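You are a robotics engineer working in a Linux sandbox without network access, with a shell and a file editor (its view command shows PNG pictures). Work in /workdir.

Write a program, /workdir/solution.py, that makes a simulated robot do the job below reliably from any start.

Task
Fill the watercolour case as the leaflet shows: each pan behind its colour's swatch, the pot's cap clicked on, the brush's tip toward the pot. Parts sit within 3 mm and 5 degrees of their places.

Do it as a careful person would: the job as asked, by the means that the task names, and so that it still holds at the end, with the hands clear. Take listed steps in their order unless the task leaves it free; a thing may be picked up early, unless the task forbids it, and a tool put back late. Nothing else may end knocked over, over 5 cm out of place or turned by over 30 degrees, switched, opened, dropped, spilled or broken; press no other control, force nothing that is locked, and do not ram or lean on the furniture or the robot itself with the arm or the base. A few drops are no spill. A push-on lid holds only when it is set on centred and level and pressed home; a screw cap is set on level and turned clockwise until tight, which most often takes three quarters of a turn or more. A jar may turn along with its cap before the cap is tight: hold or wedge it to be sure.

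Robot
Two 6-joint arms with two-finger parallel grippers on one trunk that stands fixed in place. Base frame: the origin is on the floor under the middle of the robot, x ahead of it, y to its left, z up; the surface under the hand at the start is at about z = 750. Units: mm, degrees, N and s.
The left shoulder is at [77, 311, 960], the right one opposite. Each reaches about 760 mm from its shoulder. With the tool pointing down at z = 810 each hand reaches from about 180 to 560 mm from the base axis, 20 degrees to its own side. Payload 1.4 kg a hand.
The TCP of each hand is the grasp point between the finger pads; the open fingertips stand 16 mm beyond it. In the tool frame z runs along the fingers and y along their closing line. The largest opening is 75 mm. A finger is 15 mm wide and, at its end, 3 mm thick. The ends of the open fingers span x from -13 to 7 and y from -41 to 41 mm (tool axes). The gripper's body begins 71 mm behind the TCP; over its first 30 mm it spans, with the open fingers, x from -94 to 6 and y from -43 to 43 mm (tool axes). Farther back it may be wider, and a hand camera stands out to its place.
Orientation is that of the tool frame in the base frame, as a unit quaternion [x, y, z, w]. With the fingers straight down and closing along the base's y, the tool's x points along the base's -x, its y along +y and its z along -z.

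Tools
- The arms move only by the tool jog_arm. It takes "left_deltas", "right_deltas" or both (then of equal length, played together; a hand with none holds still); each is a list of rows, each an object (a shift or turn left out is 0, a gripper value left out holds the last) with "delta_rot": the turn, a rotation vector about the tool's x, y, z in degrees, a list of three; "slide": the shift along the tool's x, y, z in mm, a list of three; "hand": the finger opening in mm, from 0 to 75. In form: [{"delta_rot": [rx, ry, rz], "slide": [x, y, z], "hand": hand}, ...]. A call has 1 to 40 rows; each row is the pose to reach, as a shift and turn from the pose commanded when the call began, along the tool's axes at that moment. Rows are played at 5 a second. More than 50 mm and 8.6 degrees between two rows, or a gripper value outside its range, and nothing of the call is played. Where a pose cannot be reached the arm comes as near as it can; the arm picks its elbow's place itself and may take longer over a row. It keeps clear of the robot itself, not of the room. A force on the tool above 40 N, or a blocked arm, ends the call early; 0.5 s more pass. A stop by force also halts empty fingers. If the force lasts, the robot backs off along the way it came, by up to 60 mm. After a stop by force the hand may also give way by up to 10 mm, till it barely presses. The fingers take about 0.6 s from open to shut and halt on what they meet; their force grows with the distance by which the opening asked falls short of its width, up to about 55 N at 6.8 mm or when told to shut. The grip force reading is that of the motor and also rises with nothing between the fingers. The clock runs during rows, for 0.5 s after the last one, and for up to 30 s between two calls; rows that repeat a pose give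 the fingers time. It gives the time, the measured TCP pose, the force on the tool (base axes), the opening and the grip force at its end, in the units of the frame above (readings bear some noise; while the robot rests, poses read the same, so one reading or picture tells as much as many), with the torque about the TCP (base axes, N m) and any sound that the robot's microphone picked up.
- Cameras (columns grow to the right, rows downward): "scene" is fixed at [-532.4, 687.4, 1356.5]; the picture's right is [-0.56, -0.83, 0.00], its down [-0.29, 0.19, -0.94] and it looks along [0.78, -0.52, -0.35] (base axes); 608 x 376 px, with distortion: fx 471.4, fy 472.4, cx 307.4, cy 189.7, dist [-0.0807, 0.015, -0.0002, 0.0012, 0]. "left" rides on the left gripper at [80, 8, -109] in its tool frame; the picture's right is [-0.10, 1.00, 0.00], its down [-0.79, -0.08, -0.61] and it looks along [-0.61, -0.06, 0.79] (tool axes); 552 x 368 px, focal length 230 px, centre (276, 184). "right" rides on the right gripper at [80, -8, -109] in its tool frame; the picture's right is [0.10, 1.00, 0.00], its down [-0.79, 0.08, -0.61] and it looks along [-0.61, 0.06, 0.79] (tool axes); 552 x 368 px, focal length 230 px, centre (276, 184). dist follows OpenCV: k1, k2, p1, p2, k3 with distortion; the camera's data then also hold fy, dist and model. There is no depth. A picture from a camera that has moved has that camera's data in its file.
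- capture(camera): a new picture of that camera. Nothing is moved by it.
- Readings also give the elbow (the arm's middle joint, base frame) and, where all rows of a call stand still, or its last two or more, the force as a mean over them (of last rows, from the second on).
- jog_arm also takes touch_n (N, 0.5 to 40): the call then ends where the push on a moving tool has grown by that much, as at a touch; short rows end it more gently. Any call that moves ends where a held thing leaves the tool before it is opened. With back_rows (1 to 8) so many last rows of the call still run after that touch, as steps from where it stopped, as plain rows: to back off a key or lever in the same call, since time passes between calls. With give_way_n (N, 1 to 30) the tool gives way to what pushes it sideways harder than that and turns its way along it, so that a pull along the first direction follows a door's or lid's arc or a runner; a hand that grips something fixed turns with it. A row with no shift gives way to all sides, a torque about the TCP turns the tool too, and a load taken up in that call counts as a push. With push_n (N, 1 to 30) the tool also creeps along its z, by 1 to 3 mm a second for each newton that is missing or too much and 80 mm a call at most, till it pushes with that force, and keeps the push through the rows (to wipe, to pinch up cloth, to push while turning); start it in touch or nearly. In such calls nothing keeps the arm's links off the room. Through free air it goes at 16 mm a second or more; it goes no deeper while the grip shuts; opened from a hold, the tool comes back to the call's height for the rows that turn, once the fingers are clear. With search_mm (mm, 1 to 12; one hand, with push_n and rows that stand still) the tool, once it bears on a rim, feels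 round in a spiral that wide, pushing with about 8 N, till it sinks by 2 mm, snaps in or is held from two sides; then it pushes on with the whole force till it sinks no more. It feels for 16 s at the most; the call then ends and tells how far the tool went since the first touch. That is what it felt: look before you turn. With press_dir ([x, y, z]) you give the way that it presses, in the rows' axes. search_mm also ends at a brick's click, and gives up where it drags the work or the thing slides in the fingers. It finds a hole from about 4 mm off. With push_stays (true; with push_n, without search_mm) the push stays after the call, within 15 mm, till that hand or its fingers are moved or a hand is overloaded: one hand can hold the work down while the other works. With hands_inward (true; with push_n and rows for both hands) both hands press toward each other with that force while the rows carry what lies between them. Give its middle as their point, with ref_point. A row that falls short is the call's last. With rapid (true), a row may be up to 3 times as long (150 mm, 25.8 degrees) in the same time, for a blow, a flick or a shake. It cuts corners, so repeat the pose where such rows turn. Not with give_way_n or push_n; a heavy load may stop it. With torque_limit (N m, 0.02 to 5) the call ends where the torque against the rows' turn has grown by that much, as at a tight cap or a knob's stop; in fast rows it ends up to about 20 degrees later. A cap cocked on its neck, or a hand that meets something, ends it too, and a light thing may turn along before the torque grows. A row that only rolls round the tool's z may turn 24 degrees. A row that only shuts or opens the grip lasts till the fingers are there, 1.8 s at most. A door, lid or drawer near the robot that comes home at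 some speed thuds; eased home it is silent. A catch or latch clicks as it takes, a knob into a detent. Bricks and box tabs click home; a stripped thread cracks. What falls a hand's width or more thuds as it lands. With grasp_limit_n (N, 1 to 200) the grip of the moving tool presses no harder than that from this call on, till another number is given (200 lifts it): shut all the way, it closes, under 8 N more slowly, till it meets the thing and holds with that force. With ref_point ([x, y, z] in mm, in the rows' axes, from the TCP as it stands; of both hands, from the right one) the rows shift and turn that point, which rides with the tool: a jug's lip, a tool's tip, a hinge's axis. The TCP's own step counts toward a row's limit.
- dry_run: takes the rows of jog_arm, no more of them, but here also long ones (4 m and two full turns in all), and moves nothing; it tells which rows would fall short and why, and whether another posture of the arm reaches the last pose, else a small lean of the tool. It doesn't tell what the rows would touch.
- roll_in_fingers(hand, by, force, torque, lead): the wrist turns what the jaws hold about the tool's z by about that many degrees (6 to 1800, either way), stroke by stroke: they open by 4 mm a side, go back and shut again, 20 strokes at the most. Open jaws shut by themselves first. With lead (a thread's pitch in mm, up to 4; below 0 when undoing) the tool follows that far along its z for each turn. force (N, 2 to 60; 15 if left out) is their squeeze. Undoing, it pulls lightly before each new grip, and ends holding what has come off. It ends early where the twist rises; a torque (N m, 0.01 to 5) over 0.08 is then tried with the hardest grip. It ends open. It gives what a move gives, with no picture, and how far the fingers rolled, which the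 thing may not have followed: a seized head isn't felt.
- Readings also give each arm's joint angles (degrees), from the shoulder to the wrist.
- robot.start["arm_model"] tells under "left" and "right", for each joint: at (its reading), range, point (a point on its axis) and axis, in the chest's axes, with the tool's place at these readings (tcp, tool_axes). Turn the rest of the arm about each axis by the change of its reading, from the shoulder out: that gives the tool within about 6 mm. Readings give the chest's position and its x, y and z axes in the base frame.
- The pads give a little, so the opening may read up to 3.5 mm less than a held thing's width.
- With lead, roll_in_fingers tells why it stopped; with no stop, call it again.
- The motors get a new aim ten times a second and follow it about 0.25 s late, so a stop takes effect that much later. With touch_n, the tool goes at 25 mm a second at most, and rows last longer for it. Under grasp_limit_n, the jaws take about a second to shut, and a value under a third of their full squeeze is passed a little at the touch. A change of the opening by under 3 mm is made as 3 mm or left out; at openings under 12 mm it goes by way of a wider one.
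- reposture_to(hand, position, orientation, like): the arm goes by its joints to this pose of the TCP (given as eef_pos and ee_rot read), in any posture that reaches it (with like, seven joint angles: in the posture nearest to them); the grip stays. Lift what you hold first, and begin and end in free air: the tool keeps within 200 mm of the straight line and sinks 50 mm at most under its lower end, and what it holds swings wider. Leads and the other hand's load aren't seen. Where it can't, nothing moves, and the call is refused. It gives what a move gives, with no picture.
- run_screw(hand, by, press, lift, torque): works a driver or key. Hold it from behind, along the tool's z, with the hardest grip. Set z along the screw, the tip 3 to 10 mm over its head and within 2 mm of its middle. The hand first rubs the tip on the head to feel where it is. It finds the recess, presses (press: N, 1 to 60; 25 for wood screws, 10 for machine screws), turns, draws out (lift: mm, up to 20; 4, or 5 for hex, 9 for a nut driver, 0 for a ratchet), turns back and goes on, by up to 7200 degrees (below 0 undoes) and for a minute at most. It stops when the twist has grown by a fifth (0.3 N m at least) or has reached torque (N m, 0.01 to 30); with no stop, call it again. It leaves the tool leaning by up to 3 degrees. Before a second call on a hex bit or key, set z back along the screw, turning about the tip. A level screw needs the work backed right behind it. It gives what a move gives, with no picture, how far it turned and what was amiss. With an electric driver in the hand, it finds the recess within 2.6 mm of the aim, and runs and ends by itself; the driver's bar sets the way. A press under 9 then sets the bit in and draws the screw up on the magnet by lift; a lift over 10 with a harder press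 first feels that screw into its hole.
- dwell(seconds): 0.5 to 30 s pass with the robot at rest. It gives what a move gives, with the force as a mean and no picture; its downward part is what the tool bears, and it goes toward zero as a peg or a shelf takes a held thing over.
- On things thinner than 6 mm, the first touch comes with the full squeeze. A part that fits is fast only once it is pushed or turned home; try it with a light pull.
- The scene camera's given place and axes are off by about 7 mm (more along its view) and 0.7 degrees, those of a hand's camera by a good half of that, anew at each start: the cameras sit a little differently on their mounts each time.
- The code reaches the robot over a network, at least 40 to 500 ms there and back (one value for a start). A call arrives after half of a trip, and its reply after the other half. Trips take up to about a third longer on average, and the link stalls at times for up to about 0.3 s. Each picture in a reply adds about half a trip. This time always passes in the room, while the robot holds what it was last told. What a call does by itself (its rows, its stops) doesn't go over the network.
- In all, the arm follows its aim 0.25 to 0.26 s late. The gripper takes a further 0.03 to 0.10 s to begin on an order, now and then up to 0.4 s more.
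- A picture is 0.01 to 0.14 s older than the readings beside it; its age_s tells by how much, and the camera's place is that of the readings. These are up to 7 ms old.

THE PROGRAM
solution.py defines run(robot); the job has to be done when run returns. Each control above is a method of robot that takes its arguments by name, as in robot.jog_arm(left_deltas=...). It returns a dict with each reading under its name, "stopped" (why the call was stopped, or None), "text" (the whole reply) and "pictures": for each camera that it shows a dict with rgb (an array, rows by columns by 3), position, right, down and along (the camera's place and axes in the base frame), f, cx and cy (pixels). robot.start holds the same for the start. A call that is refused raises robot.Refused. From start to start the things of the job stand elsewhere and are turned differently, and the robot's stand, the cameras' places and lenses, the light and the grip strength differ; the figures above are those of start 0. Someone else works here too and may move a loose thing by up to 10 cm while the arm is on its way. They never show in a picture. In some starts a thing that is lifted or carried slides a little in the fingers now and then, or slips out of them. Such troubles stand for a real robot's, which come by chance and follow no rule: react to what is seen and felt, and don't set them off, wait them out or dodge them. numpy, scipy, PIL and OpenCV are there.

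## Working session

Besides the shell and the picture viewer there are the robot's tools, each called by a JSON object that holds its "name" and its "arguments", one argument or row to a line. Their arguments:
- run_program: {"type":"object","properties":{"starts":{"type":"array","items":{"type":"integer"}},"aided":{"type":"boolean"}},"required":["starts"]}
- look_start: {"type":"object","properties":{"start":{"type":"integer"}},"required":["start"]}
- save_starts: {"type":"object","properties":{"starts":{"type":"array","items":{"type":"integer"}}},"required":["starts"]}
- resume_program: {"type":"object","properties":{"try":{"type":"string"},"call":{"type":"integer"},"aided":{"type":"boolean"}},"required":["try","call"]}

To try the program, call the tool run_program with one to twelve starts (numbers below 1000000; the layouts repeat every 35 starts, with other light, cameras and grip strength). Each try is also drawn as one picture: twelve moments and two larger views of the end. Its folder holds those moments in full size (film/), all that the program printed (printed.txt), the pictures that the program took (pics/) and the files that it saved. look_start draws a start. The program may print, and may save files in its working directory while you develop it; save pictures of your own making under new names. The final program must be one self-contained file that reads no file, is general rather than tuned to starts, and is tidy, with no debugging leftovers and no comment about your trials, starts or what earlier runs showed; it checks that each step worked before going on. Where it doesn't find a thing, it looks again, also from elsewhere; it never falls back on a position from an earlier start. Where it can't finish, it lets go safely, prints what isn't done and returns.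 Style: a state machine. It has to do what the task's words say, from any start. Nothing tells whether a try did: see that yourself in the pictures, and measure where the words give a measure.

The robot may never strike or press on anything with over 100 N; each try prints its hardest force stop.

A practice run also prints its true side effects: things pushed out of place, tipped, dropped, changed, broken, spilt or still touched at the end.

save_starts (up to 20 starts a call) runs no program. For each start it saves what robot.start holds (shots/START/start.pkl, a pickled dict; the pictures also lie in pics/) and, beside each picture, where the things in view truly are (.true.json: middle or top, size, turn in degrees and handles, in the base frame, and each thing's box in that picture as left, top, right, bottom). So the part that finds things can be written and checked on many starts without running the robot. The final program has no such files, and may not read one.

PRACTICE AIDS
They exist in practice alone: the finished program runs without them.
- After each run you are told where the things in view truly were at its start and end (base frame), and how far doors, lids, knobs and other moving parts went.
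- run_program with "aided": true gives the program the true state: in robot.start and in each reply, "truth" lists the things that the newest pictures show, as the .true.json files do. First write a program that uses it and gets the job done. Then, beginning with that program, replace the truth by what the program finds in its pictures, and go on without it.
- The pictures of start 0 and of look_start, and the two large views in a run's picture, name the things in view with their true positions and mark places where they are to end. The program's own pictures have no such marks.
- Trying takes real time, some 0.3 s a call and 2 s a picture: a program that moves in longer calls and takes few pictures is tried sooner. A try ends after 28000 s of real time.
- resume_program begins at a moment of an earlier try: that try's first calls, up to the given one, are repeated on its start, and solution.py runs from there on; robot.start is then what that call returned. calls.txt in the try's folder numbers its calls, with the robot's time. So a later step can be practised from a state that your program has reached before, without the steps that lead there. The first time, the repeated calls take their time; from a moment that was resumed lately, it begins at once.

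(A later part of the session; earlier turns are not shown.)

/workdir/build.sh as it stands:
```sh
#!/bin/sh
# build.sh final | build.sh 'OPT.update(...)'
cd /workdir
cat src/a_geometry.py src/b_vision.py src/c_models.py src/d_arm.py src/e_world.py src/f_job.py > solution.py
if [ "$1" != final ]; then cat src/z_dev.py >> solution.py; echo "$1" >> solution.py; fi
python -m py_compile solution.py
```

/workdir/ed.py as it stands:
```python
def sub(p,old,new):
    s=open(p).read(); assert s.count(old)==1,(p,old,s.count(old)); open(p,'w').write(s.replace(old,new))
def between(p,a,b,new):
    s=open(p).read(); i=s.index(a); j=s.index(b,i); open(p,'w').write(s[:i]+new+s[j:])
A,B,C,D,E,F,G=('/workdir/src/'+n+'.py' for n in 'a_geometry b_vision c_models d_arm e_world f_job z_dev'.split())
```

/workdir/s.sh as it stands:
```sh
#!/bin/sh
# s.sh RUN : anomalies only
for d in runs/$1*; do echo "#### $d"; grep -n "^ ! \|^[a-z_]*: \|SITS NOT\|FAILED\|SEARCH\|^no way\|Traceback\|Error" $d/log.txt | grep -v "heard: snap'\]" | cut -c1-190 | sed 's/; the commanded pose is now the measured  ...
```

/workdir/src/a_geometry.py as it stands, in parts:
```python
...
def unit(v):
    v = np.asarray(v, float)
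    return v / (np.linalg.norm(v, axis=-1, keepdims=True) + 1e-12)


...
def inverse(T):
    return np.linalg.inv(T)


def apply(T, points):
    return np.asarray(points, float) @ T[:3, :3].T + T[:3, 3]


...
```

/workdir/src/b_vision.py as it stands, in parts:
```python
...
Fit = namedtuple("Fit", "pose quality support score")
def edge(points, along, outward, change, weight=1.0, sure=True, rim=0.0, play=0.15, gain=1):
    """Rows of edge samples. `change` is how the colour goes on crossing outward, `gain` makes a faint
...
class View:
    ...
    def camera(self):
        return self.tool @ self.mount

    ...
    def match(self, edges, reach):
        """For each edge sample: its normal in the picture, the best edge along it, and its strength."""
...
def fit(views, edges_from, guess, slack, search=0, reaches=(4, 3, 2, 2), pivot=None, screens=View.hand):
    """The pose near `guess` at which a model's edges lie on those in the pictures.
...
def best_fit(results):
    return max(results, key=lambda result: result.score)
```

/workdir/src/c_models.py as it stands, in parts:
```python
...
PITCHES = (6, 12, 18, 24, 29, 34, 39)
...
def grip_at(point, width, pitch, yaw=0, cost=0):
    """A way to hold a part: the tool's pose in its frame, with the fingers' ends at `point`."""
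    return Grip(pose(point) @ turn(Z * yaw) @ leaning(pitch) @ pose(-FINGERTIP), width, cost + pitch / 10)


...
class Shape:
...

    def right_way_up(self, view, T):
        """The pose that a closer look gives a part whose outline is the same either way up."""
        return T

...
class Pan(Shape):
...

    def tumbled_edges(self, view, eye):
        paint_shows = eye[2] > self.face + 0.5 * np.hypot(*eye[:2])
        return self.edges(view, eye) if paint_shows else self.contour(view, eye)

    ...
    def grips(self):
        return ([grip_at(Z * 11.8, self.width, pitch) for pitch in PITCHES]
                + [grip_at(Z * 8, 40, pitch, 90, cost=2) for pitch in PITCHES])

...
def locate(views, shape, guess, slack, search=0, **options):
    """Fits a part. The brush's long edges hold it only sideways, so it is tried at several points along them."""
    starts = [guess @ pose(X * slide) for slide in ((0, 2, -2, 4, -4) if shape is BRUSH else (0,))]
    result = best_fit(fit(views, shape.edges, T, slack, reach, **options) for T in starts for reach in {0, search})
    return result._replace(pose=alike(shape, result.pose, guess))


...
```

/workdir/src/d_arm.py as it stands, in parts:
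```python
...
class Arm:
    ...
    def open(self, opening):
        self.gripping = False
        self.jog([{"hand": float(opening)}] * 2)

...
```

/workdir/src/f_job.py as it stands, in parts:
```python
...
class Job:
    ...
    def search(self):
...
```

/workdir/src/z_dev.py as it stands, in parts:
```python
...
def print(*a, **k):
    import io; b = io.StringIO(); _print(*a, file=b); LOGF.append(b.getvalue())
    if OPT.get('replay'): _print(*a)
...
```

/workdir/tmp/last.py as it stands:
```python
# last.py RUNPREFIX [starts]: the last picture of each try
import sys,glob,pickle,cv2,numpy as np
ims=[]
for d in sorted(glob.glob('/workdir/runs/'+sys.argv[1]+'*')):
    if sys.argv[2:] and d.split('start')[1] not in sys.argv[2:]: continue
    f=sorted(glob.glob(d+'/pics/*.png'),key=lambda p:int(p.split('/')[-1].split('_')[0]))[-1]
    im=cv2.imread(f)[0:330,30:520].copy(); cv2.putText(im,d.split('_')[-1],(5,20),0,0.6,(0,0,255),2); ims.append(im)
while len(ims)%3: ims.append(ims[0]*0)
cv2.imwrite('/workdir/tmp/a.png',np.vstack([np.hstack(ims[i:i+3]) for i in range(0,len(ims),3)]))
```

View /workdir/tmp/a.png

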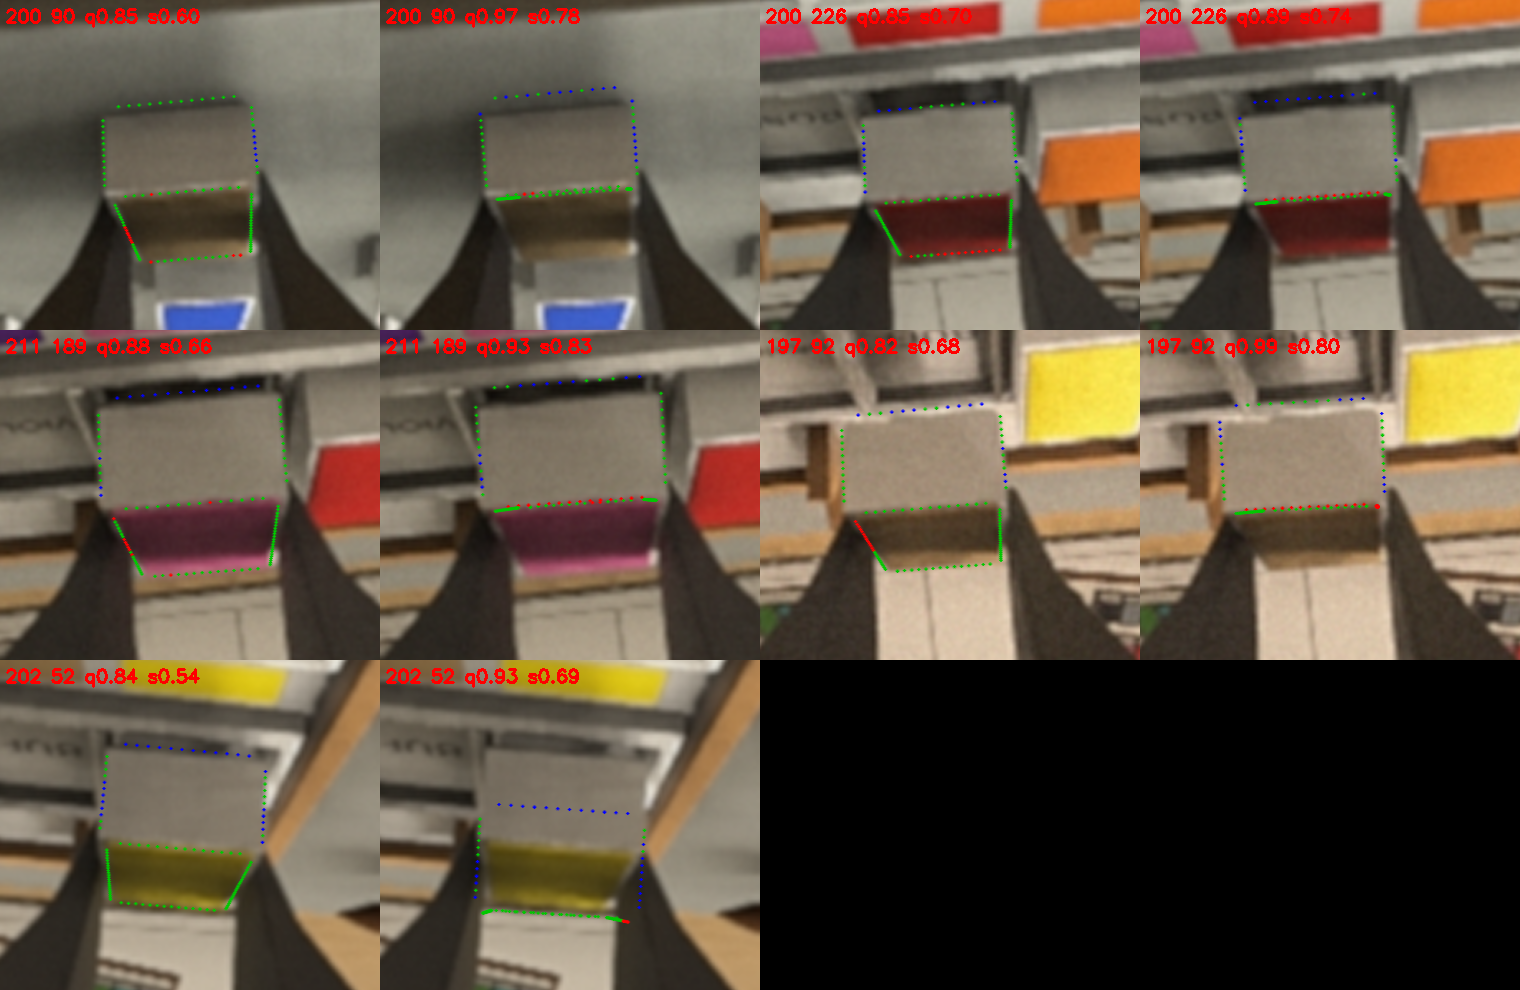

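```bash
cd /workdir && cat > tmp/e4.py <<'EOF'
from ed import *
sub(C,'''    def right_way_up(self, view, T):
        """The pose that a closer look''','''    def edge_on(self, view, T):
        """Whether the part's outline shrinks to a line in a picture, which would fit any edge."""
        return False

    def right_way_up(self, view, T):
        """The pose that a closer look''')
sub(C,'''    def tumbled_edges(self, view, eye):
        paint_shows''','''    def edge_on(self, view, T):
        return unit(apply(inverse(T), view.camera[:3, 3]) - self.face * Z)[2] < 0.14

    def tumbled_edges(self, view, eye):
        paint_shows''')
sub(C,'''    result = best_fit(fit(views, shape.edges, T, slack, reach, **options) for T in starts for reach in {0, search})
''','''    results = [fit(views, shape.edges, T, slack, reach, **options) for T in starts for reach in {0, search}]
    results = [result for result in results if not all(shape.edge_on(view, result.pose) for view in views)]
    result = best_fit(results or [Fit(guess, 0.0, 0.0, 0.0)])
''')
EOF
PYTHONPATH=. python tmp/e4.py && ./build.sh pass
cat > tmp/t27.py <<'EOF'
import glob,re,sys,numpy as np,collections
S=collections.defaultdict(list)
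for f in sorted(sum((glob.glob('/workdir/runs/%s*/log.txt'%p) for p in sys.argv[1:]),[])):
    p=None; cur=None
    for l in open(f):
        m=re.match(r'== PLAN \w+ pan (\w+) cost (\S+) pitch (\d+)',l)
        if m: p=int(m[3]); cur=[]; S[p].append((f,cur))
        elif l.startswith('== PLAN'): cur=None
        elif cur is not None:
            m=re.search(r' hold .* at \[.*err\[(\S+) (\S+) (\S+)\]',l)
            if m: cur.append([float(x) for x in m.groups()])
for p,a in sorted(S.items()):
    a=[(f,c) for f,c in a if c]; e=np.array([np.median(c,0) for f,c in a])
    print(p,len(a),'looks %.1f'%np.mean([len(c) for f,c in a]),'mean',e.mean(0).round(2),'sd',e.std(0).round(2),'max',np.abs(e).max(0), [f[-11:-8] for (f,c),x in zip(a,e) if abs(x[0])>2])
EOF
python tmp/t27.py 029 030 031
```

```text
6 45 looks 4.6 mean [-0.27  0.09 -0.2 ] sd [0.31 0.3  0.43] max [1.  0.8 1.6] []
12 45 looks 5.0 mean [-0.4   0.08 -0.18] sd [0.32 0.24 0.32] max [1.5 0.7 1. ] []
18 38 looks 5.2 mean [-0.39  0.11 -0.26] sd [0.33 0.26 0.28] max [1.25 0.7  0.85] []
24 51 looks 4.9 mean [-0.28  0.06 -0.34] sd [0.37 0.23 0.32] max [1.1 0.6 0.9] []
29 48 looks 5.1 mean [-0.34  0.17 -0.28] sd [0.61 0.21 0.35] max [1.9 0.7 0.9] []
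34 46 looks 5.5 mean [-0.03  0.12 -0.34] sd [0.52 0.27 0.32] max [1.2 0.7 1. ] []
39 21 looks 5.2 mean [ 0.73  0.03 -0.35] sd [1.02 0.31 0.35] max [3.2 0.7 1.1] ['200', '202', '202', '202']
```

```bash
cd /workdir && cat tmp/t15.py; grep -h "PLAN.*pitch 3[49]" runs/031_start{202,200,211,197,192}/log.txt | awk '{print $3,$5,$7,$9}' | sort | uniq -c
```

```text
exec(open('/workdir/lib.py').read())
for run in sys.argv[1:]:
    V=load(run,lambda d:d['state']=='pick' and d['place']=='yellow pan'); v=next(iter(V.values()))
    for _ in [0]:
        j=job_of(v); w=j.world; w.stands=[(T,s) for T in v.d['stands'][:1] for s in BRUSH.stands]; out=[]
        for p in PLACES:
            j.place=p; j.thing=next((t for t in w.things if (t.shape is p.shape) and not t.place),None)
            if not j.thing: out.append('?'); continue
            plan=next((x for room in (AMPLE,SCANT) for x in j.plans(room) if x),None)
            if not plan: out.append('NONE')
            else:
                el=[plan.arm.solve(T)[0][2] for T in (j.thing.pose@plan.pick_stance@plan.grip.pose,(j.destination() if plan.spare is None else plan.spare)@plan.put_stance@plan.grip.pose)]
                out.append('%s%s%.0f:%.0f/%.0f'%('S' if plan.spare is not None else '',plan.arm.name[0],180-tilt(plan.grip.pose),*el))
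            j.thing.pose,j.thing.place=w.case@p.seat,p
        print(run[9:],' '.join(out))
      3 beige left 5.8 34
      2 beige left 6.3 39
      1 beige right 6.3 39
      1 black left 6.0 34
      1 black left 6.2 34
      1 black left 6.8 39
      1 brown left 6.3 34
      1 brown left 7.8 39
      1 green right 6.1 34
      1 green right 6.3 34
      1 green right 6.6 34
      1 orange left 5.9 34
      1 orange left 6.1 34
      1 orange left 6.7 39
      1 orange right 5.8 34
      1 orange right 6.6 39
      1 pink left 7.4 39
      1 pink left 8.0 39
      1 pink right 6.5 39
      1 pink right 6.6 39
      1 pink right 7.3 39
      3 pot right 5.3 34
      1 pot right 5.7 34
      1 pot right 5.8 34
      2 purple right 6.0 34
      1 purple right 6.3 34
      1 red left 6.4 39
      1 red left 6.6 39
      1 red left 7.2 39
      1 red left 7.3 39
      1 red right 6.2 34
      1 teal right 6.6 39
      1 teal right 6.9 39
      1 teal right 7.4 39
      2 water right 4.5 34
      1 water right 5.0 34
      1 water right 5.2 39
      1 water right 5.3 39
      1 yellow left 4.5 34
      1 yellow left 5.6 39
      1 yellow right 6.1 39
```

```bash
cd /workdir && cat > tmp/t15b.py <<'EOF'
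import sys
src=open('/workdir/tmp/t15.py').read().replace("for _ in [0]:","for PITCHES in [(6,12,18,24,29,34,39),(6,12,18,24,29,34),(6,12,18,23,28,32,36)]:")
exec(src)
EOF
(OMP_NUM_THREADS=1 python tmp/t15b.py 031_start202 031_start200 > tmp/o1.txt &  OMP_NUM_THREADS=1 python tmp/t15b.py 031_start197 031_start212 > tmp/o2.txt; wait); cat tmp/o1.txt tmp/o2.txt
```

```text
202 r39:108/47 l39:117/48 r34:115/60 Sl12:53/80 Sl6:56/71 r24:85/61 Sl18:61/86 r24:82/60 r18:104/58 l39:84/56 r12:95/62 Sl6:73/71 r29:54/78 r34:62/62 l30:62/51
202 Sr12:62/76 Sl6:68/71 r34:115/60 Sl12:53/80 Sl6:56/71 r24:85/61 Sl18:61/86 r24:82/60 r18:104/58 Sl24:56/96 r12:95/62 Sl6:73/71 r29:54/78 r34:62/62 l30:62/51
202 Sr12:62/76 Sl6:68/71 r32:112/55 Sl12:53/80 Sl6:56/71 r23:83/59 Sl18:61/86 r23:80/58 r18:104/58 l36:80/50 r12:95/62 Sl6:73/71 r32:61/83 r32:60/76 l30:62/51
200 Sr18:61/85 l29:113/56 Sr6:80/67 l39:102/61 l39:123/50 r34:70/54 l18:66/72 r39:104/46 r39:121/61 l24:74/62 r24:106/55 l34:118/60 r39:57/76 r34:59/65 l4:67/63
200 Sr18:61/85 l29:113/56 Sr6:80/67 l34:95/49 Sl6:74/68 r34:70/54 l18:66/72 Sr12:54/77 r34:116/51 l24:74/62 r24:106/55 l34:118/60 r34:41/67 r34:59/65 l4:67/63
200 Sr18:61/85 l28:112/53 Sr6:80/67 l36:97/55 Sl6:74/68 r36:71/59 l18:66/72 Sr12:54/77 r36:118/56 l23:72/59 r23:105/53 l32:115/56 r36:48/71 r32:54/60 l4:67/63
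197 Sr18:62/87 l34:119/53 r39:110/53 Sl12:58/76 Sl6:69/67 r29:84/57 l18:65/60 r29:82/54 r24:101/54 l34:86/61 r18:95/59 Sl6:83/67 r39:64/83 r39:62/76 l24:56/57
197 Sr18:62/87 l34:119/53 r34:106/38 Sl12:58/76 Sl6:69/67 r29:84/57 l18:65/60 r29:82/54 r24:101/54 l34:86/61 r18:95/59 Sl6:83/67 r34:51/75 r34:50/67 l24:56/57
197 Sr18:62/87 l36:121/57 r36:108/45 Sl12:58/76 Sl6:69/67 r28:83/54 l18:65/60 r32:87/60 r28:107/63 l32:83/57 r18:95/59 Sl6:83/67 r36:57/78 r36:56/71 l24:56/57
212 r24:101/56 r34:56/83 r18:106/60 Sl6:70/86 r18:56/73 r12:79/65 l18:73/53 r6:57/59 r6:105/67 r34:61/113 r6:103/79 Sl6:90/86 r24:62/90 r24:59/84 l30:72/55
212 r24:101/56 r34:56/83 r18:106/60 Sl6:70/86 r18:56/73 r12:79/65 l18:73/53 r6:57/59 r6:105/67 r34:61/113 r6:103/79 Sl6:90/86 r24:62/90 r24:59/84 l30:72/55
212 r23:100/53 r36:59/85 r18:106/60 Sl6:70/86 r18:56/73 r12:79/65 l18:73/53 r6:57/59 r6:105/67 r32:57/111 r6:103/79 Sl6:90/86 r23:60/89 r23:56/83 l30:72/55
```

```bash
cd /workdir && cat > tmp/e5.py <<'EOF'
from ed import *
sub(C,'''        return ([grip_at(Z * 11.8, self.width, pitch) for pitch in PITCHES]
                + [grip_at(Z * 8, 40, pitch, 90, cost=2) for pitch in PITCHES])''','''        pitches = [pitch for pitch in PITCHES if pitch < 35]      # with more the camera hardly sees the paint
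        return ([grip_at(Z * 11.8, self.width, pitch) for pitch in pitches]
                + [grip_at(Z * 8, 40, pitch, 90, cost=2) for pitch in pitches])''')
EOF
PYTHONPATH=. python tmp/e5.py && ./build.sh pass && rm -rf src_v5 && cp -r src src_v5; df -h /workdir | tail -1
```

```text
/dev/vda        252G   13G   69G  15% /
```

{"name": "run_program", "arguments": {
  "starts": [202,208,211,200,237,243,232,247],
  "aided": true
}}

```text
start 202: the program ran to its end; ended at 1098 s after 596 calls; force stops 0; side effects: none; picture: runs/032_start202/film.png
truly, at the start (base frame, mm): yellow paint pan middle [570.0, -295.0, 769.0], turned -93.0 degrees; beige paint pan middle [490.0, 162.0, 769.0], turned -89.0 degrees; orange paint pan middle [502.0, -435.0, 769.0], turned -81.0 degrees; red paint pan middle [553.0, 233.0, 769.0], turned 135.0 degrees; pink paint pan middle [490.0, 95.0, 769.0], turned -100.0 degrees; purple paint pan middle [570.0, -362.0, 769.0], turned -82.0 degrees; blue paint pan middle [558.0, 157.0, 769.0], turned -17.0 degrees; teal paint pan middle [570.0, -429.0, 769.0], turned -92.0 degrees; green paint pan middle [490.0, -295.0, 769.0], turned -88.0 degrees; brown paint pan middle [570.0, 95.0, 769.0], turned -84.0 degrees; grey paint pan middle [490.0, -362.0, 769.0], turned -98.0 degrees; black paint pan middle [490.0, 229.0, 769.0], turned -99.0 degrees; water pot middle [660.0, -315.0, 782.0], turned -90.0 degrees; mop brush middle [670.0, 157.0, 778.0], turned 54.0 degrees; pot cap middle [660.0, -400.0, 767.0], turned -90.0 degrees; blue t-shirt middle [442.0, 691.0, 760.0], its own corners (two of the hem, then the upper outer ends) [[242.0, 842.0, 752.0], [265.0, 530.0, 752.0], [555.0, 479.0, 754.0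], [539.0, 864.0, 751.0]], the middle of its top edge [550.0, 691.0, 752.0], 56% lying open
truly, at the end (base frame, mm): yellow paint pan middle [594.0, 13.0, 777.0], turned -90.0 degrees; beige paint pan middle [594.0, -19.0, 777.0], turned -90.0 degrees; orange paint pan middle [594.0, -51.0, 777.0], turned -90.0 degrees; red paint pan middle [594.0, -83.0, 777.0], turned 90.0 degrees; pink paint pan middle [594.0, -115.0, 777.0], turned -90.0 degrees; purple paint pan middle [594.0, -147.0, 777.0], turned -90.0 degrees; blue paint pan middle [524.0, 13.0, 777.0], turned -90.0 degrees; teal paint pan middle [524.0, -19.0, 777.0], turned -90.0 degrees; green paint pan middle [524.0, -51.0, 777.0], turned -90.0 degrees; brown paint pan middle [524.0, -83.0, 777.0], turned -90.0 degrees; grey paint pan middle [524.0, -115.0, 777.0], turned -90.0 degrees; black paint pan middle [524.0, -147.0, 777.0], turned -90.0 degrees; water pot middle [596.0, -201.0, 790.0], turned -89.0 degrees; mop brush middle [640.0, -107.0, 786.0], turned 0.0 degrees; pot cap middle [596.0, -201.0, 811.0], turned -90.0 degrees; blue t-shirt middle [442.0, 691.0, 760.0], its own corners (two of the hem, then the upper outer ends) [[242.0, 842.0, 752.0], [265.0, 530.0, 752.0], [555.0, 479.0, 754.0], [539.0, 864.0, 751.0]], the middle of its top edge [550.0, 691.0, 752.0], 56% lying open
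The case is filled.
calls 596 pics 234 cpu 112 troubles 0

start 208: the program ran to its end; ended at 804 s after 510 calls; force stops 0; side effects: none; picture: runs/032_start208/film.png
truly, at the start (base frame, mm): yellow paint pan middle [520.0, -345.0, 769.0], turned -93.0 degrees; beige paint pan middle [440.0, 112.0, 769.0], turned -89.0 degrees; orange paint pan middle [421.0, -474.0, 769.0], turned -19.0 degrees; red paint pan middle [515.0, 198.0, 769.0], turned -16.0 degrees; pink paint pan middle [432.0, 28.0, 769.0], turned 137.0 degrees; purple paint pan middle [520.0, -412.0, 769.0], turned -82.0 degrees; blue paint pan middle [520.0, 112.0, 769.0], turned -94.0 degrees; teal paint pan middle [521.0, -487.0, 769.0], turned 72.0 degrees; green paint pan middle [422.0, -340.0, 769.0], turned -172.0 degrees; brown paint pan middle [512.0, 29.0, 769.0], turned 150.0 degrees; grey paint pan middle [440.0, -412.0, 769.0], turned -98.0 degrees; black paint pan middle [440.0, 179.0, 769.0], turned -99.0 degrees; water pot middle [610.0, -365.0, 782.0], turned -90.0 degrees; mop brush middle [620.0, 107.0, 778.0], turned 53.0 degrees; pot cap middle [610.0, -450.0, 767.0], turned -90.0 degrees; blue t-shirt middle [392.0, 641.0, 760.0], its own corners (two of the hem, then the upper outer ends) [[192.0, 792.0, 752.0], [215.0, 480.0, 752.0], [505.0, 429.0, 754.0], [489.0, 814.0, 751.0]], the middle of its top edge [500.0, 641.0, 752.0], 56% lying open
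truly, at the end (base frame, mm): yellow paint pan middle [545.0, -36.0, 777.0], turned -90.0 degrees; beige paint pan middle [545.0, -68.0, 777.0], turned -90.0 degrees; orange paint pan middle [544.0, -100.0, 777.0], turned -90.0 degrees; red paint pan middle [544.0, -132.0, 777.0], turned 90.0 degrees; pink paint pan middle [544.0, -164.0, 777.0], turned 90.0 degrees; purple paint pan middle [544.0, -196.0, 777.0], turned -90.0 degrees; blue paint pan middle [474.0, -36.0, 777.0], turned -90.0 degrees; teal paint pan middle [474.0, -68.0, 777.0], turned 90.0 degrees; green paint pan middle [474.0, -100.0, 777.0], turned 90.0 degrees; brown paint pan middle [475.0, -132.0, 777.0], turned 90.0 degrees; grey paint pan middle [474.0, -164.0, 777.0], turned -90.0 degrees; black paint pan middle [475.0, -197.0, 777.0], turned -90.0 degrees; water pot middle [546.0, -250.0, 790.0], turned -64.0 degrees; mop brush middle [590.0, -159.0, 786.0], turned -180.0 degrees; pot cap middle [546.0, -250.0, 811.0], turned -87.0 degrees; blue t-shirt middle [392.0, 641.0, 760.0], its own corners (two of the hem, then the upper outer ends) [[192.0, 792.0, 752.0], [215.0, 480.0, 752.0], [505.0, 429.0, 754.0], [489.0, 814.0, 751.0]], the middle of its top edge [500.0, 641.0, 752.0], 56% lying open
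The case is filled.
calls 510 pics 207 cpu 115 troubles 0

start 211: the program ran to its end; ended at 855 s after 577 calls; force stops 0; side effects: none; picture: runs/032_start211/film.png
truly, at the start (base frame, mm): yellow paint pan middle [570.0, -195.0, 769.0], turned -93.0 degrees; beige paint pan middle [490.0, 262.0, 769.0], turned -89.0 degrees; orange paint pan middle [493.0, -348.0, 769.0], turned 13.0 degrees; red paint pan middle [570.0, 329.0, 769.0], turned -83.0 degrees; pink paint pan middle [490.0, 195.0, 769.0], turned -100.0 degrees; purple paint pan middle [570.0, -262.0, 769.0], turned -82.0 degrees; blue paint pan middle [570.0, 262.0, 769.0], turned -94.0 degrees; teal paint pan middle [570.0, -329.0, 769.0], turned -92.0 degrees; green paint pan middle [490.0, -195.0, 769.0], turned -88.0 degrees; brown paint pan middle [570.0, 195.0, 769.0], turned -84.0 degrees; grey paint pan middle [490.0, -262.0, 769.0], turned -98.0 degrees; black paint pan middle [490.0, 329.0, 769.0], turned -99.0 degrees; water pot middle [660.0, -215.0, 782.0], turned -90.0 degrees; mop brush middle [670.0, 257.0, 778.0], turned 54.0 degrees; pot cap middle [660.0, -300.0, 767.0], turned -90.0 degrees; blue t-shirt middle [442.0, 791.0, 760.0], its own corners (two of the hem, then the upper outer ends) [[242.0, 942.0, 752.0], [265.0, 630.0, 752.0], [554.0, 579.0, 754.0], [539.0, 964.0, 751.0]], the middle of its top edge [550.0, 792.0, 752.0], 56% lying open
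truly, at the end (base frame, mm): yellow paint pan middle [594.0, 114.0, 777.0], turned -90.0 degrees; beige paint pan middle [595.0, 82.0, 777.0], turned -90.0 degrees; orange paint pan middle [594.0, 50.0, 777.0], turned -90.0 degrees; red paint pan middle [594.0, 17.0, 777.0], turned -90.0 degrees; pink paint pan middle [594.0, -14.0, 777.0], turned -90.0 degrees; purple paint pan middle [594.0, -47.0, 777.0], turned -90.0 degrees; blue paint pan middle [524.0, 114.0, 777.0], turned -90.0 degrees; teal paint pan middle [524.0, 82.0, 777.0], turned -90.0 degrees; green paint pan middle [524.0, 50.0, 777.0], turned -90.0 degrees; brown paint pan middle [525.0, 18.0, 777.0], turned -90.0 degrees; grey paint pan middle [525.0, -14.0, 777.0], turned -90.0 degrees; black paint pan middle [525.0, -47.0, 777.0], turned -90.0 degrees; water pot middle [597.0, -101.0, 790.0], turned -101.0 degrees; mop brush middle [640.0, -8.0, 786.0], turned 0.0 degrees; pot cap middle [597.0, -101.0, 811.0], turned -80.0 degrees
The case is filled.
calls 577 pics 234 cpu 103 troubles 0

start 200: the program ran to its end; ended at 845 s after 504 calls; force stops 0; side effects: none; picture: runs/032_start200/film.png
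truly, at the start (base frame, mm): yellow paint pan middle [570.0, -195.0, 769.0], turned -93.0 degrees; beige paint pan middle [490.0, 262.0, 769.0], turned -89.0 degrees; orange paint pan middle [490.0, -329.0, 769.0], turned -87.0 degrees; red paint pan middle [570.0, 329.0, 769.0], turned -83.0 degrees; pink paint pan middle [490.0, 195.0, 769.0], turned -100.0 degrees; purple paint pan middle [555.0, -247.0, 769.0], turned -155.0 degrees; blue paint pan middle [570.0, 262.0, 769.0], turned -94.0 degrees; teal paint pan middle [570.0, -329.0, 769.0], turned -92.0 degrees; green paint pan middle [490.0, -195.0, 769.0], turned -88.0 degrees; brown paint pan middle [570.0, 195.0, 769.0], turned -84.0 degrees; grey paint pan middle [490.0, -262.0, 769.0], turned -98.0 degrees; black paint pan middle [490.0, 329.0, 769.0], turned -99.0 degrees; water pot middle [673.0, -198.0, 782.0], turned 135.0 degrees; mop brush middle [670.0, 257.0, 778.0], turned 55.0 degrees; pot cap middle [660.0, -300.0, 767.0], turned -90.0 degrees; watercolour case middle [570.0, 0.0, 775.0], turned -90.0 degrees
truly, at the end (base frame, mm): yellow paint pan middle [594.0, 114.0, 777.0], turned -90.0 degrees; beige paint pan middle [594.0, 82.0, 777.0], turned -90.0 degrees; orange paint pan middle [595.0, 50.0, 777.0], turned -90.0 degrees; red paint pan middle [594.0, 18.0, 777.0], turned -90.0 degrees; pink paint pan middle [594.0, -14.0, 777.0], turned -90.0 degrees; purple paint pan middle [594.0, -47.0, 777.0], turned -90.0 degrees; blue paint pan middle [525.0, 114.0, 777.0], turned -90.0 degrees; teal paint pan middle [525.0, 82.0, 777.0], turned -90.0 degrees; green paint pan middle [524.0, 50.0, 777.0], turned -90.0 degrees; brown paint pan middle [524.0, 18.0, 777.0], turned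 -90.0 degrees; grey paint pan middle [524.0, -14.0, 777.0], turned -90.0 degrees; black paint pan middle [524.0, -47.0, 777.0], turned -90.0 degrees; water pot middle [596.0, -101.0, 790.0], turned 119.0 degrees; mop brush middle [640.0, -7.0, 786.0], turned 0.0 degrees; pot cap middle [596.0, -101.0, 811.0], turned -104.0 degrees
The case is filled.
calls 504 pics 201 cpu 94 troubles 0

start 237: the program ran to its end; ended at 991 s after 548 calls; force stops 0; side effects: none; picture: runs/032_start237/film.png
truly, at the start (base frame, mm): yellow paint pan middle [570.0, -295.0, 769.0], turned -93.0 degrees; beige paint pan middle [490.0, 162.0, 769.0], turned -89.0 degrees; orange paint pan middle [502.0, -435.0, 769.0], turned -81.0 degrees; red paint pan middle [553.0, 233.0, 769.0], turned 135.0 degrees; pink paint pan middle [490.0, 95.0, 769.0], turned -100.0 degrees; purple paint pan middle [570.0, -362.0, 769.0], turned -82.0 degrees; blue paint pan middle [558.0, 157.0, 769.0], turned -17.0 degrees; teal paint pan middle [570.0, -429.0, 769.0], turned -92.0 degrees; green paint pan middle [490.0, -295.0, 769.0], turned -88.0 degrees; brown paint pan middle [570.0, 95.0, 769.0], turned -84.0 degrees; grey paint pan middle [490.0, -362.0, 769.0], turned -98.0 degrees; black paint pan middle [490.0, 229.0, 769.0], turned -99.0 degrees; water pot middle [660.0, -315.0, 782.0], turned -90.0 degrees; mop brush middle [670.0, 157.0, 778.0], turned 54.0 degrees; pot cap middle [660.0, -400.0, 767.0], turned -90.0 degrees; blue t-shirt middle [442.0, 691.0, 760.0], its own corners (two of the hem, then the upper outer ends) [[242.0, 842.0, 752.0], [265.0, 530.0, 752.0], [555.0, 479.0, 754.0], [539.0, 864.0, 751.0]], the middle of its top edge [550.0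, 691.0, 752.0], 56% lying open
truly, at the end (base frame, mm): yellow paint pan middle [594.0, 13.0, 777.0], turned -90.0 degrees; beige paint pan middle [594.0, -20.0, 777.0], turned -90.0 degrees; orange paint pan middle [594.0, -51.0, 777.0], turned -90.0 degrees; red paint pan middle [595.0, -83.0, 777.0], turned 90.0 degrees; pink paint pan middle [595.0, -115.0, 777.0], turned -90.0 degrees; purple paint pan middle [594.0, -147.0, 777.0], turned -90.0 degrees; blue paint pan middle [525.0, 13.0, 777.0], turned -90.0 degrees; teal paint pan middle [524.0, -19.0, 777.0], turned -90.0 degrees; green paint pan middle [524.0, -51.0, 777.0], turned -90.0 degrees; brown paint pan middle [524.0, -83.0, 777.0], turned -90.0 degrees; grey paint pan middle [524.0, -115.0, 777.0], turned -90.0 degrees; black paint pan middle [524.0, -147.0, 777.0], turned -90.0 degrees; water pot middle [596.0, -201.0, 790.0], turned -86.0 degrees; mop brush middle [640.0, -109.0, 786.0], turned 0.0 degrees; pot cap middle [596.0, -201.0, 811.0], turned -127.0 degrees; blue t-shirt middle [442.0, 691.0, 760.0], its own corners (two of the hem, then the upper outer ends) [[242.0, 842.0, 752.0], [265.0, 530.0, 752.0], [555.0, 479.0, 754.0], [539.0, 864.0, 751.0]], the middle of its top edge [550.0, 691.0, 752.0], 56% lying open
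The case is filled.
calls 548 pics 212 cpu 99 troubles 0

start 243: the program ran to its end; ended at 686 s after 449 calls; force stops 0; side effects: none; picture: runs/032_start243/film.png
truly, at the start (base frame, mm): yellow paint pan middle [520.0, -345.0, 769.0], turned -93.0 degrees; beige paint pan middle [440.0, 112.0, 769.0], turned -89.0 degrees; orange paint pan middle [421.0, -474.0, 769.0], turned -19.0 degrees; red paint pan middle [515.0, 198.0, 769.0], turned -16.0 degrees; pink paint pan middle [432.0, 28.0, 769.0], turned 137.0 degrees; purple paint pan middle [520.0, -412.0, 769.0], turned -82.0 degrees; blue paint pan middle [520.0, 112.0, 769.0], turned -94.0 degrees; teal paint pan middle [521.0, -487.0, 769.0], turned 72.0 degrees; green paint pan middle [422.0, -340.0, 769.0], turned -172.0 degrees; brown paint pan middle [512.0, 29.0, 769.0], turned 150.0 degrees; grey paint pan middle [440.0, -412.0, 769.0], turned -98.0 degrees; black paint pan middle [440.0, 179.0, 769.0], turned -99.0 degrees; water pot middle [610.0, -365.0, 782.0], turned -90.0 degrees; mop brush middle [620.0, 107.0, 778.0], turned 53.0 degrees; pot cap middle [610.0, -450.0, 767.0], turned -90.0 degrees; blue t-shirt middle [392.0, 641.0, 760.0], its own corners (two of the hem, then the upper outer ends) [[192.0, 792.0, 752.0], [215.0, 480.0, 752.0], [505.0, 429.0, 754.0], [489.0, 814.0, 751.0]], the middle of its top edge [500.0, 641.0, 752.0], 56% lying open
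truly, at the end (base frame, mm): yellow paint pan middle [545.0, -37.0, 777.0], turned -90.0 degrees; beige paint pan middle [544.0, -69.0, 777.0], turned -90.0 degrees; orange paint pan middle [544.0, -101.0, 777.0], turned -90.0 degrees; red paint pan middle [544.0, -133.0, 777.0], turned -90.0 degrees; pink paint pan middle [544.0, -165.0, 777.0], turned 90.0 degrees; purple paint pan middle [544.0, -198.0, 777.0], turned -90.0 degrees; blue paint pan middle [475.0, -37.0, 777.0], turned -90.0 degrees; teal paint pan middle [474.0, -69.0, 777.0], turned 90.0 degrees; green paint pan middle [474.0, -101.0, 777.0], turned 90.0 degrees; brown paint pan middle [474.0, -133.0, 777.0], turned 90.0 degrees; grey paint pan middle [474.0, -165.0, 777.0], turned -90.0 degrees; black paint pan middle [474.0, -198.0, 777.0], turned -90.0 degrees; water pot middle [546.0, -252.0, 790.0], turned -62.0 degrees; mop brush middle [590.0, -157.0, 786.0], turned 180.0 degrees; pot cap middle [546.0, -252.0, 811.0], turned -66.0 degrees; blue t-shirt middle [392.0, 641.0, 760.0], its own corners (two of the hem, then the upper outer ends) [[192.0, 792.0, 752.0], [215.0, 480.0, 752.0], [505.0, 429.0, 754.0], [489.0, 814.0, 751.0]], the middle of its top edge [500.0, 641.0, 752.0], 56% lying open
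The case is filled.
calls 449 pics 181 cpu 93 troubles 0

start 232: the program ran to its end; ended at 856 s after 523 calls; force stops 0; side effects: none; picture: runs/032_start232/film.png
truly, at the start (base frame, mm): yellow paint pan middle [570.0, -245.0, 769.0], turned -93.0 degrees; beige paint pan middle [490.0, 212.0, 769.0], turned -89.0 degrees; orange paint pan middle [488.0, -364.0, 769.0], turned -55.0 degrees; red paint pan middle [570.0, 279.0, 769.0], turned -83.0 degrees; pink paint pan middle [490.0, 145.0, 769.0], turned -100.0 degrees; purple paint pan middle [570.0, -312.0, 769.0], turned -82.0 degrees; blue paint pan middle [575.0, 224.0, 769.0], turned -116.0 degrees; teal paint pan middle [570.0, -379.0, 769.0], turned -92.0 degrees; green paint pan middle [497.0, -225.0, 769.0], turned -81.0 degrees; brown paint pan middle [570.0, 145.0, 769.0], turned -84.0 degrees; grey paint pan middle [490.0, -312.0, 769.0], turned -98.0 degrees; black paint pan middle [490.0, 279.0, 769.0], turned -99.0 degrees; water pot middle [660.0, -265.0, 782.0], turned -90.0 degrees; mop brush middle [670.0, 207.0, 778.0], turned 53.0 degrees; pot cap middle [660.0, -350.0, 767.0], turned -90.0 degrees; blue t-shirt middle [442.0, 741.0, 760.0], its own corners (two of the hem, then the upper outer ends) [[242.0, 892.0, 752.0], [265.0, 580.0, 752.0], [555.0, 529.0, 754.0], [539.0, 914.0, 751.0]], the middle of its top edge [550.0, 741.0, 752.0], 56% lying open
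truly, at the end (base frame, mm): yellow paint pan middle [595.0, 63.0, 777.0], turned -90.0 degrees; beige paint pan middle [595.0, 31.0, 777.0], turned -90.0 degrees; orange paint pan middle [595.0, -1.0, 777.0], turned -90.0 degrees; red paint pan middle [595.0, -33.0, 777.0], turned -90.0 degrees; pink paint pan middle [595.0, -65.0, 777.0], turned -90.0 degrees; purple paint pan middle [594.0, -97.0, 777.0], turned -90.0 degrees; blue paint pan middle [524.0, 63.0, 777.0], turned -90.0 degrees; teal paint pan middle [524.0, 31.0, 777.0], turned -90.0 degrees; green paint pan middle [525.0, -1.0, 777.0], turned -90.0 degrees; brown paint pan middle [524.0, -33.0, 777.0], turned -90.0 degrees; grey paint pan middle [525.0, -65.0, 777.0], turned -90.0 degrees; black paint pan middle [524.0, -98.0, 777.0], turned -90.0 degrees; water pot middle [597.0, -151.0, 790.0], turned -97.0 degrees; mop brush middle [640.0, -59.0, 786.0], turned 0.0 degrees; pot cap middle [597.0, -151.0, 811.0], turned -35.0 degrees
The case is filled.
calls 523 pics 205 cpu 100 troubles 0

start 247: the program ran to its end; ended at 822 s after 471 calls; force stops 0; side effects: none; picture: runs/032_start247/film.png
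truly, at the start (base frame, mm): yellow paint pan middle [520.0, -345.0, 769.0], turned -93.0 degrees; beige paint pan middle [440.0, 112.0, 769.0], turned -89.0 degrees; orange paint pan middle [440.0, -479.0, 769.0], turned -87.0 degrees; red paint pan middle [505.0, 169.0, 769.0], turned 160.0 degrees; pink paint pan middle [440.0, 45.0, 769.0], turned -100.0 degrees; purple paint pan middle [520.0, -412.0, 769.0], turned -82.0 degrees; blue paint pan middle [520.0, 112.0, 769.0], turned -94.0 degrees; teal paint pan middle [520.0, -479.0, 769.0], turned -92.0 degrees; green paint pan middle [428.0, -332.0, 769.0], turned 105.0 degrees; brown paint pan middle [520.0, 45.0, 769.0], turned -84.0 degrees; grey paint pan middle [427.0, -395.0, 769.0], turned 59.0 degrees; black paint pan middle [440.0, 179.0, 769.0], turned -99.0 degrees; water pot middle [610.0, -365.0, 782.0], turned -90.0 degrees; mop brush middle [620.0, 107.0, 778.0], turned 54.0 degrees; pot cap middle [610.0, -450.0, 767.0], turned -90.0 degrees; blue t-shirt middle [392.0, 641.0, 760.0], its own corners (two of the hem, then the upper outer ends) [[192.0, 792.0, 752.0], [215.0, 480.0, 752.0], [505.0, 429.0, 754.0], [489.0, 814.0, 751.0]], the middle of its top edge [500.0, 641.0, 752.0], 56% lying open
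truly, at the end (base frame, mm): yellow paint pan middle [545.0, -36.0, 777.0], turned -90.0 degrees; beige paint pan middle [545.0, -68.0, 777.0], turned -90.0 degrees; orange paint pan middle [545.0, -100.0, 777.0], turned -90.0 degrees; red paint pan middle [545.0, -132.0, 777.0], turned 90.0 degrees; pink paint pan middle [544.0, -164.0, 777.0], turned -90.0 degrees; purple paint pan middle [544.0, -197.0, 777.0], turned -91.0 degrees; blue paint pan middle [475.0, -36.0, 777.0], turned -90.0 degrees; teal paint pan middle [475.0, -68.0, 777.0], turned -90.0 degrees; green paint pan middle [475.0, -100.0, 777.0], turned 90.0 degrees; brown paint pan middle [474.0, -132.0, 777.0], turned -90.0 degrees; grey paint pan middle [474.0, -164.0, 777.0], turned 90.0 degrees; black paint pan middle [474.0, -197.0, 777.0], turned -90.0 degrees; water pot middle [546.0, -251.0, 790.0], turned -79.0 degrees; mop brush middle [590.0, -157.0, 786.0], turned 0.0 degrees; pot cap middle [546.0, -251.0, 811.0], turned -86.0 degrees; blue t-shirt middle [392.0, 641.0, 760.0], its own corners (two of the hem, then the upper outer ends) [[192.0, 792.0, 752.0], [215.0, 480.0, 752.0], [505.0, 429.0, 754.0], [489.0, 814.0, 751.0]], the middle of its top edge [500.0, 641.0, 752.0], 56% lying open
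The case is filled.
calls 471 pics 191 cpu 92 troubles 0
```

```bash
cd /workdir && ./s.sh 032; for d in runs/032*; do echo "## $d"; awk '/== PLAN brush/{f=1} f' $d/log.txt | grep "PLAN\|put:\|SITS\|sits\|pick:" | cut -c1-150; done; python tmp/last.py 032
```

```text
#### runs/032_start200
44:   #59 none q0.50 s0.19 RELOC FAILED [-161.2 -6.9 -16.9 0.0] t1 q1.00/0.87 fz-14.8 miss [-1.4 0.0 46.4] err[50.6 -75.0 1.7]
#### runs/032_start202
50:put: out of reach
71:   #104 A1.7 q0.83 s0.36 RELOC FAILED [-80.3 262.0 -8.5 -179.0] t0 q1.00/0.91 fz-7.8 miss [0.3 0.0 18.7] err[-21.3 23.0 0.1]
72:pick: the part has gone
74:== SEARCH beige pan #105 t 200.2
76: ! searched beige pan [-59 239 -9 0 0 179] true ([511.0, 139.0, 769.0], -91.0, 0) err[0.0 0.3 0.0]
#### runs/032_start208
264:   #444 A1.6 q0.90 s0.50 SITS NOT brush [-4.9 1.2 1.6 0.0 9.8 4.4] q0.91/0.80 seated 0.77 askew 0.36 err[1.2 1.4 -0.4] TILT93
265:   #446 A1.5 q0.93 s0.32 SITS NOT brush [-4.1 0.1 2.8 0.0 2.9 -0.4] q0.91/0.79 seated 0.78 askew 0.32 err[0.1 0.6 0.8] TILT93
276:   #468 A1.7 q0.89 s0.49 SITS NOT brush [0.3 2.4 0.6 0.0 3.8 4.7] q0.97/0.82 seated 0.72 askew 0.72 err[2.4 2.2 -1.4] TILT88
277:   #470 A1.5 q0.91 s0.31 SITS NOT brush [2.0 0.6 2.7 0.0 -1.2 0.7] q0.93/0.77 seated 0.62 askew 0.75 err[0.6 0.5 0.7] TILT88
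292:   #500 A1.9 q0.91 s0.50 SITS NOT brush [-0.4 1.5 -0.5 0.0 6.0 4.7] q0.99/0.83 seated 0.76 askew 0.65 err[1.5 1.9 -0.5] TILT90
#### runs/032_start211
#### runs/032_start232
36:   #41 A0.9 q0.94 s0.27 RELOC FAILED [-0.3 -195.1 -8.6 177.0] t0 q0.18/0.11 fz-8.6 miss [1.8 -1.0 46.1] err[-18.3 23.9 0.0]
37:== SEARCH yellow pan #41 t 74.8
39: ! searched yellow pan [18 -219 -9 0 0 178] true ([588.0, -269.0, 769.0], -92.0, 0) err[0.3 0.0 0.0]
70:put: out of reach
74:put: out of reach
#### runs/032_start237
#### runs/032_start243
218: ! #361 t=518.7 ['stopped in row 5 (right hand): the held thing left the tool']
219:pick: stopped in row 5 (right hand): the held thing left the tool
221:== SEARCH water pot #363 t 521.8
223: ! searched water pot [89 -213 -9 0 0 148] true ([608.0, -364.0, 782.0], -93.0, 0) err[0.6 1.0 -0.5]
268:   #439 A1.1 q0.94 s0.54 SITS NOT brush [-4.0 1.4 -0.7 0.0 5.0 3.7] q0.94/0.81 seated 0.70 askew 0.63 err[1.4 2.5 -0.7] TILT90
#### runs/032_start247
125: ! #198 t=330.3 ['stopped in row 5 (right hand): the held thing left the tool']
126:put: stopped in row 5 (right hand): the held thing left the tool
128:== SEARCH purple pan #200 t 334.2
130: ! searched purple pan [6 -224 -9 0 0 21] true ([526.0, -374.0, 769.0], -70.0, 0) err[-0.1 -0.4 0.0]
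## runs/032_start200
== PLAN brush left cost 1.7 pitch 4 open 24  -26.0 32.0 48.0 cpu 3.8
   #495 A3.1 q0.84 s0.38 sits brush [-1.2 0.6 0.0 0.0 0.0 -0.8] q0.77/0.66 seated 0.64 askew 0.25 err[0.6 -0.3 0.0] TILT90
## runs/032_start202
== PLAN brush left cost 4.5 pitch 30 open 24  -43.0 32.0 40.0 cpu 3.4
   #588 A1.1 q0.89 s0.52 sits brush [-2.5 0.4 0.0 0.0 0.1 0.0] q0.87/0.65 seated 0.64 askew 0.63 err[0.4 1.0 0.0] TILT90
## runs/032_start208
== PLAN brush right cost 4.5 pitch 30 open 24  -1.0 40.0 7.999999999999998 cpu 8.3
   #444 A1.6 q0.90 s0.50 SITS NOT brush [-4.9 1.2 1.6 0.0 9.8 4.4] q0.91/0.80 seated 0.77 askew 0.36 err[1.2 1.4 -0.4] TILT93
   #446 A1.5 q0.93 s0.32 SITS NOT brush [-4.1 0.1 2.8 0.0 2.9 -0.4] q0.91/0.79 seated 0.78 askew 0.32 err[0.1 0.6 0.8] TILT93
== PLAN brush right cost 1.2 pitch 4 open 24  -8.0 16.0 16.0 cpu 3.9
   #468 A1.7 q0.89 s0.49 SITS NOT brush [0.3 2.4 0.6 0.0 3.8 4.7] q0.97/0.82 seated 0.72 askew 0.72 err[2.4 2.2 -1.4] TILT88
   #470 A1.5 q0.91 s0.31 SITS NOT brush [2.0 0.6 2.7 0.0 -1.2 0.7] q0.93/0.77 seated 0.62 askew 0.75 err[0.6 0.5 0.7] TILT88
== PLAN brush right cost 1.0 pitch 4 open 24  -26.0 16.0 16.0 cpu 3.3
   #500 A1.9 q0.91 s0.50 SITS NOT brush [-0.4 1.5 -0.5 0.0 6.0 4.7] q0.99/0.83 seated 0.76 askew 0.65 err[1.5 1.9 -0.5] TILT90
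   #502 A1.5 q0.92 s0.31 sits brush [1.0 0.6 0.1 0.0 0.1 0.0] q0.88/0.72 seated 0.77 askew 0.72 err[0.6 0.5 0.1] TILT90
## runs/032_start211
== PLAN brush left cost 1.5 pitch 4 open 24  -26.0 32.0 48.0 cpu 3.2
   #568 A0.9 q0.90 s0.47 sits brush [-1.4 0.9 0.0 0.0 0.0 -0.1] q0.88/0.71 seated 0.76 askew 0.69 err[0.9 0.9 0.0] TILT90
## runs/032_start232
== PLAN brush left cost 2.6 pitch 24 open 24  -31.0 32.0 40.0 cpu 6.9
   #515 A0.9 q0.94 s0.51 sits brush [0.1 0.5 0.1 0.0 0.1 -0.2] q0.91/0.74 seated 0.67 askew 0.68 err[0.5 0.4 0.1] TILT90
## runs/032_start237
== PLAN brush left cost 4.5 pitch 30 open 24  -43.0 32.0 40.0 cpu 3.6
   #540 A1.7 q0.90 s0.51 sits brush [-0.6 0.9 0.0 0.0 0.1 -0.1] q0.85/0.76 seated 0.83 askew 0.71 err[0.9 1.1 0.0] TILT90
## runs/032_start243
== PLAN brush right cost 4.4 pitch 30 open 24  -1.0 40.0 7.999999999999998 cpu 8.9
   #439 A1.1 q0.94 s0.54 SITS NOT brush [-4.0 1.4 -0.7 0.0 5.0 3.7] q0.94/0.81 seated 0.70 askew 0.63 err[1.4 2.5 -0.7] TILT90
   #441 A1.3 q0.97 s0.33 sits brush [-2.8 0.5 0.1 0.0 0.0 -0.3] q0.84/0.72 seated 0.74 askew 0.71 err[0.5 1.3 0.1] TILT90
## runs/032_start247
== PLAN brush left cost 4.0 pitch 30 open 24  -43.0 24.0 40.0 cpu 7.4
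   #463 A1.4 q0.96 s0.52 sits brush [-2.2 0.9 0.0 0.0 0.0 -0.3] q0.83/0.72 seated 0.72 askew 0.59 err[0.9 1.7 0.0] TILT90
```

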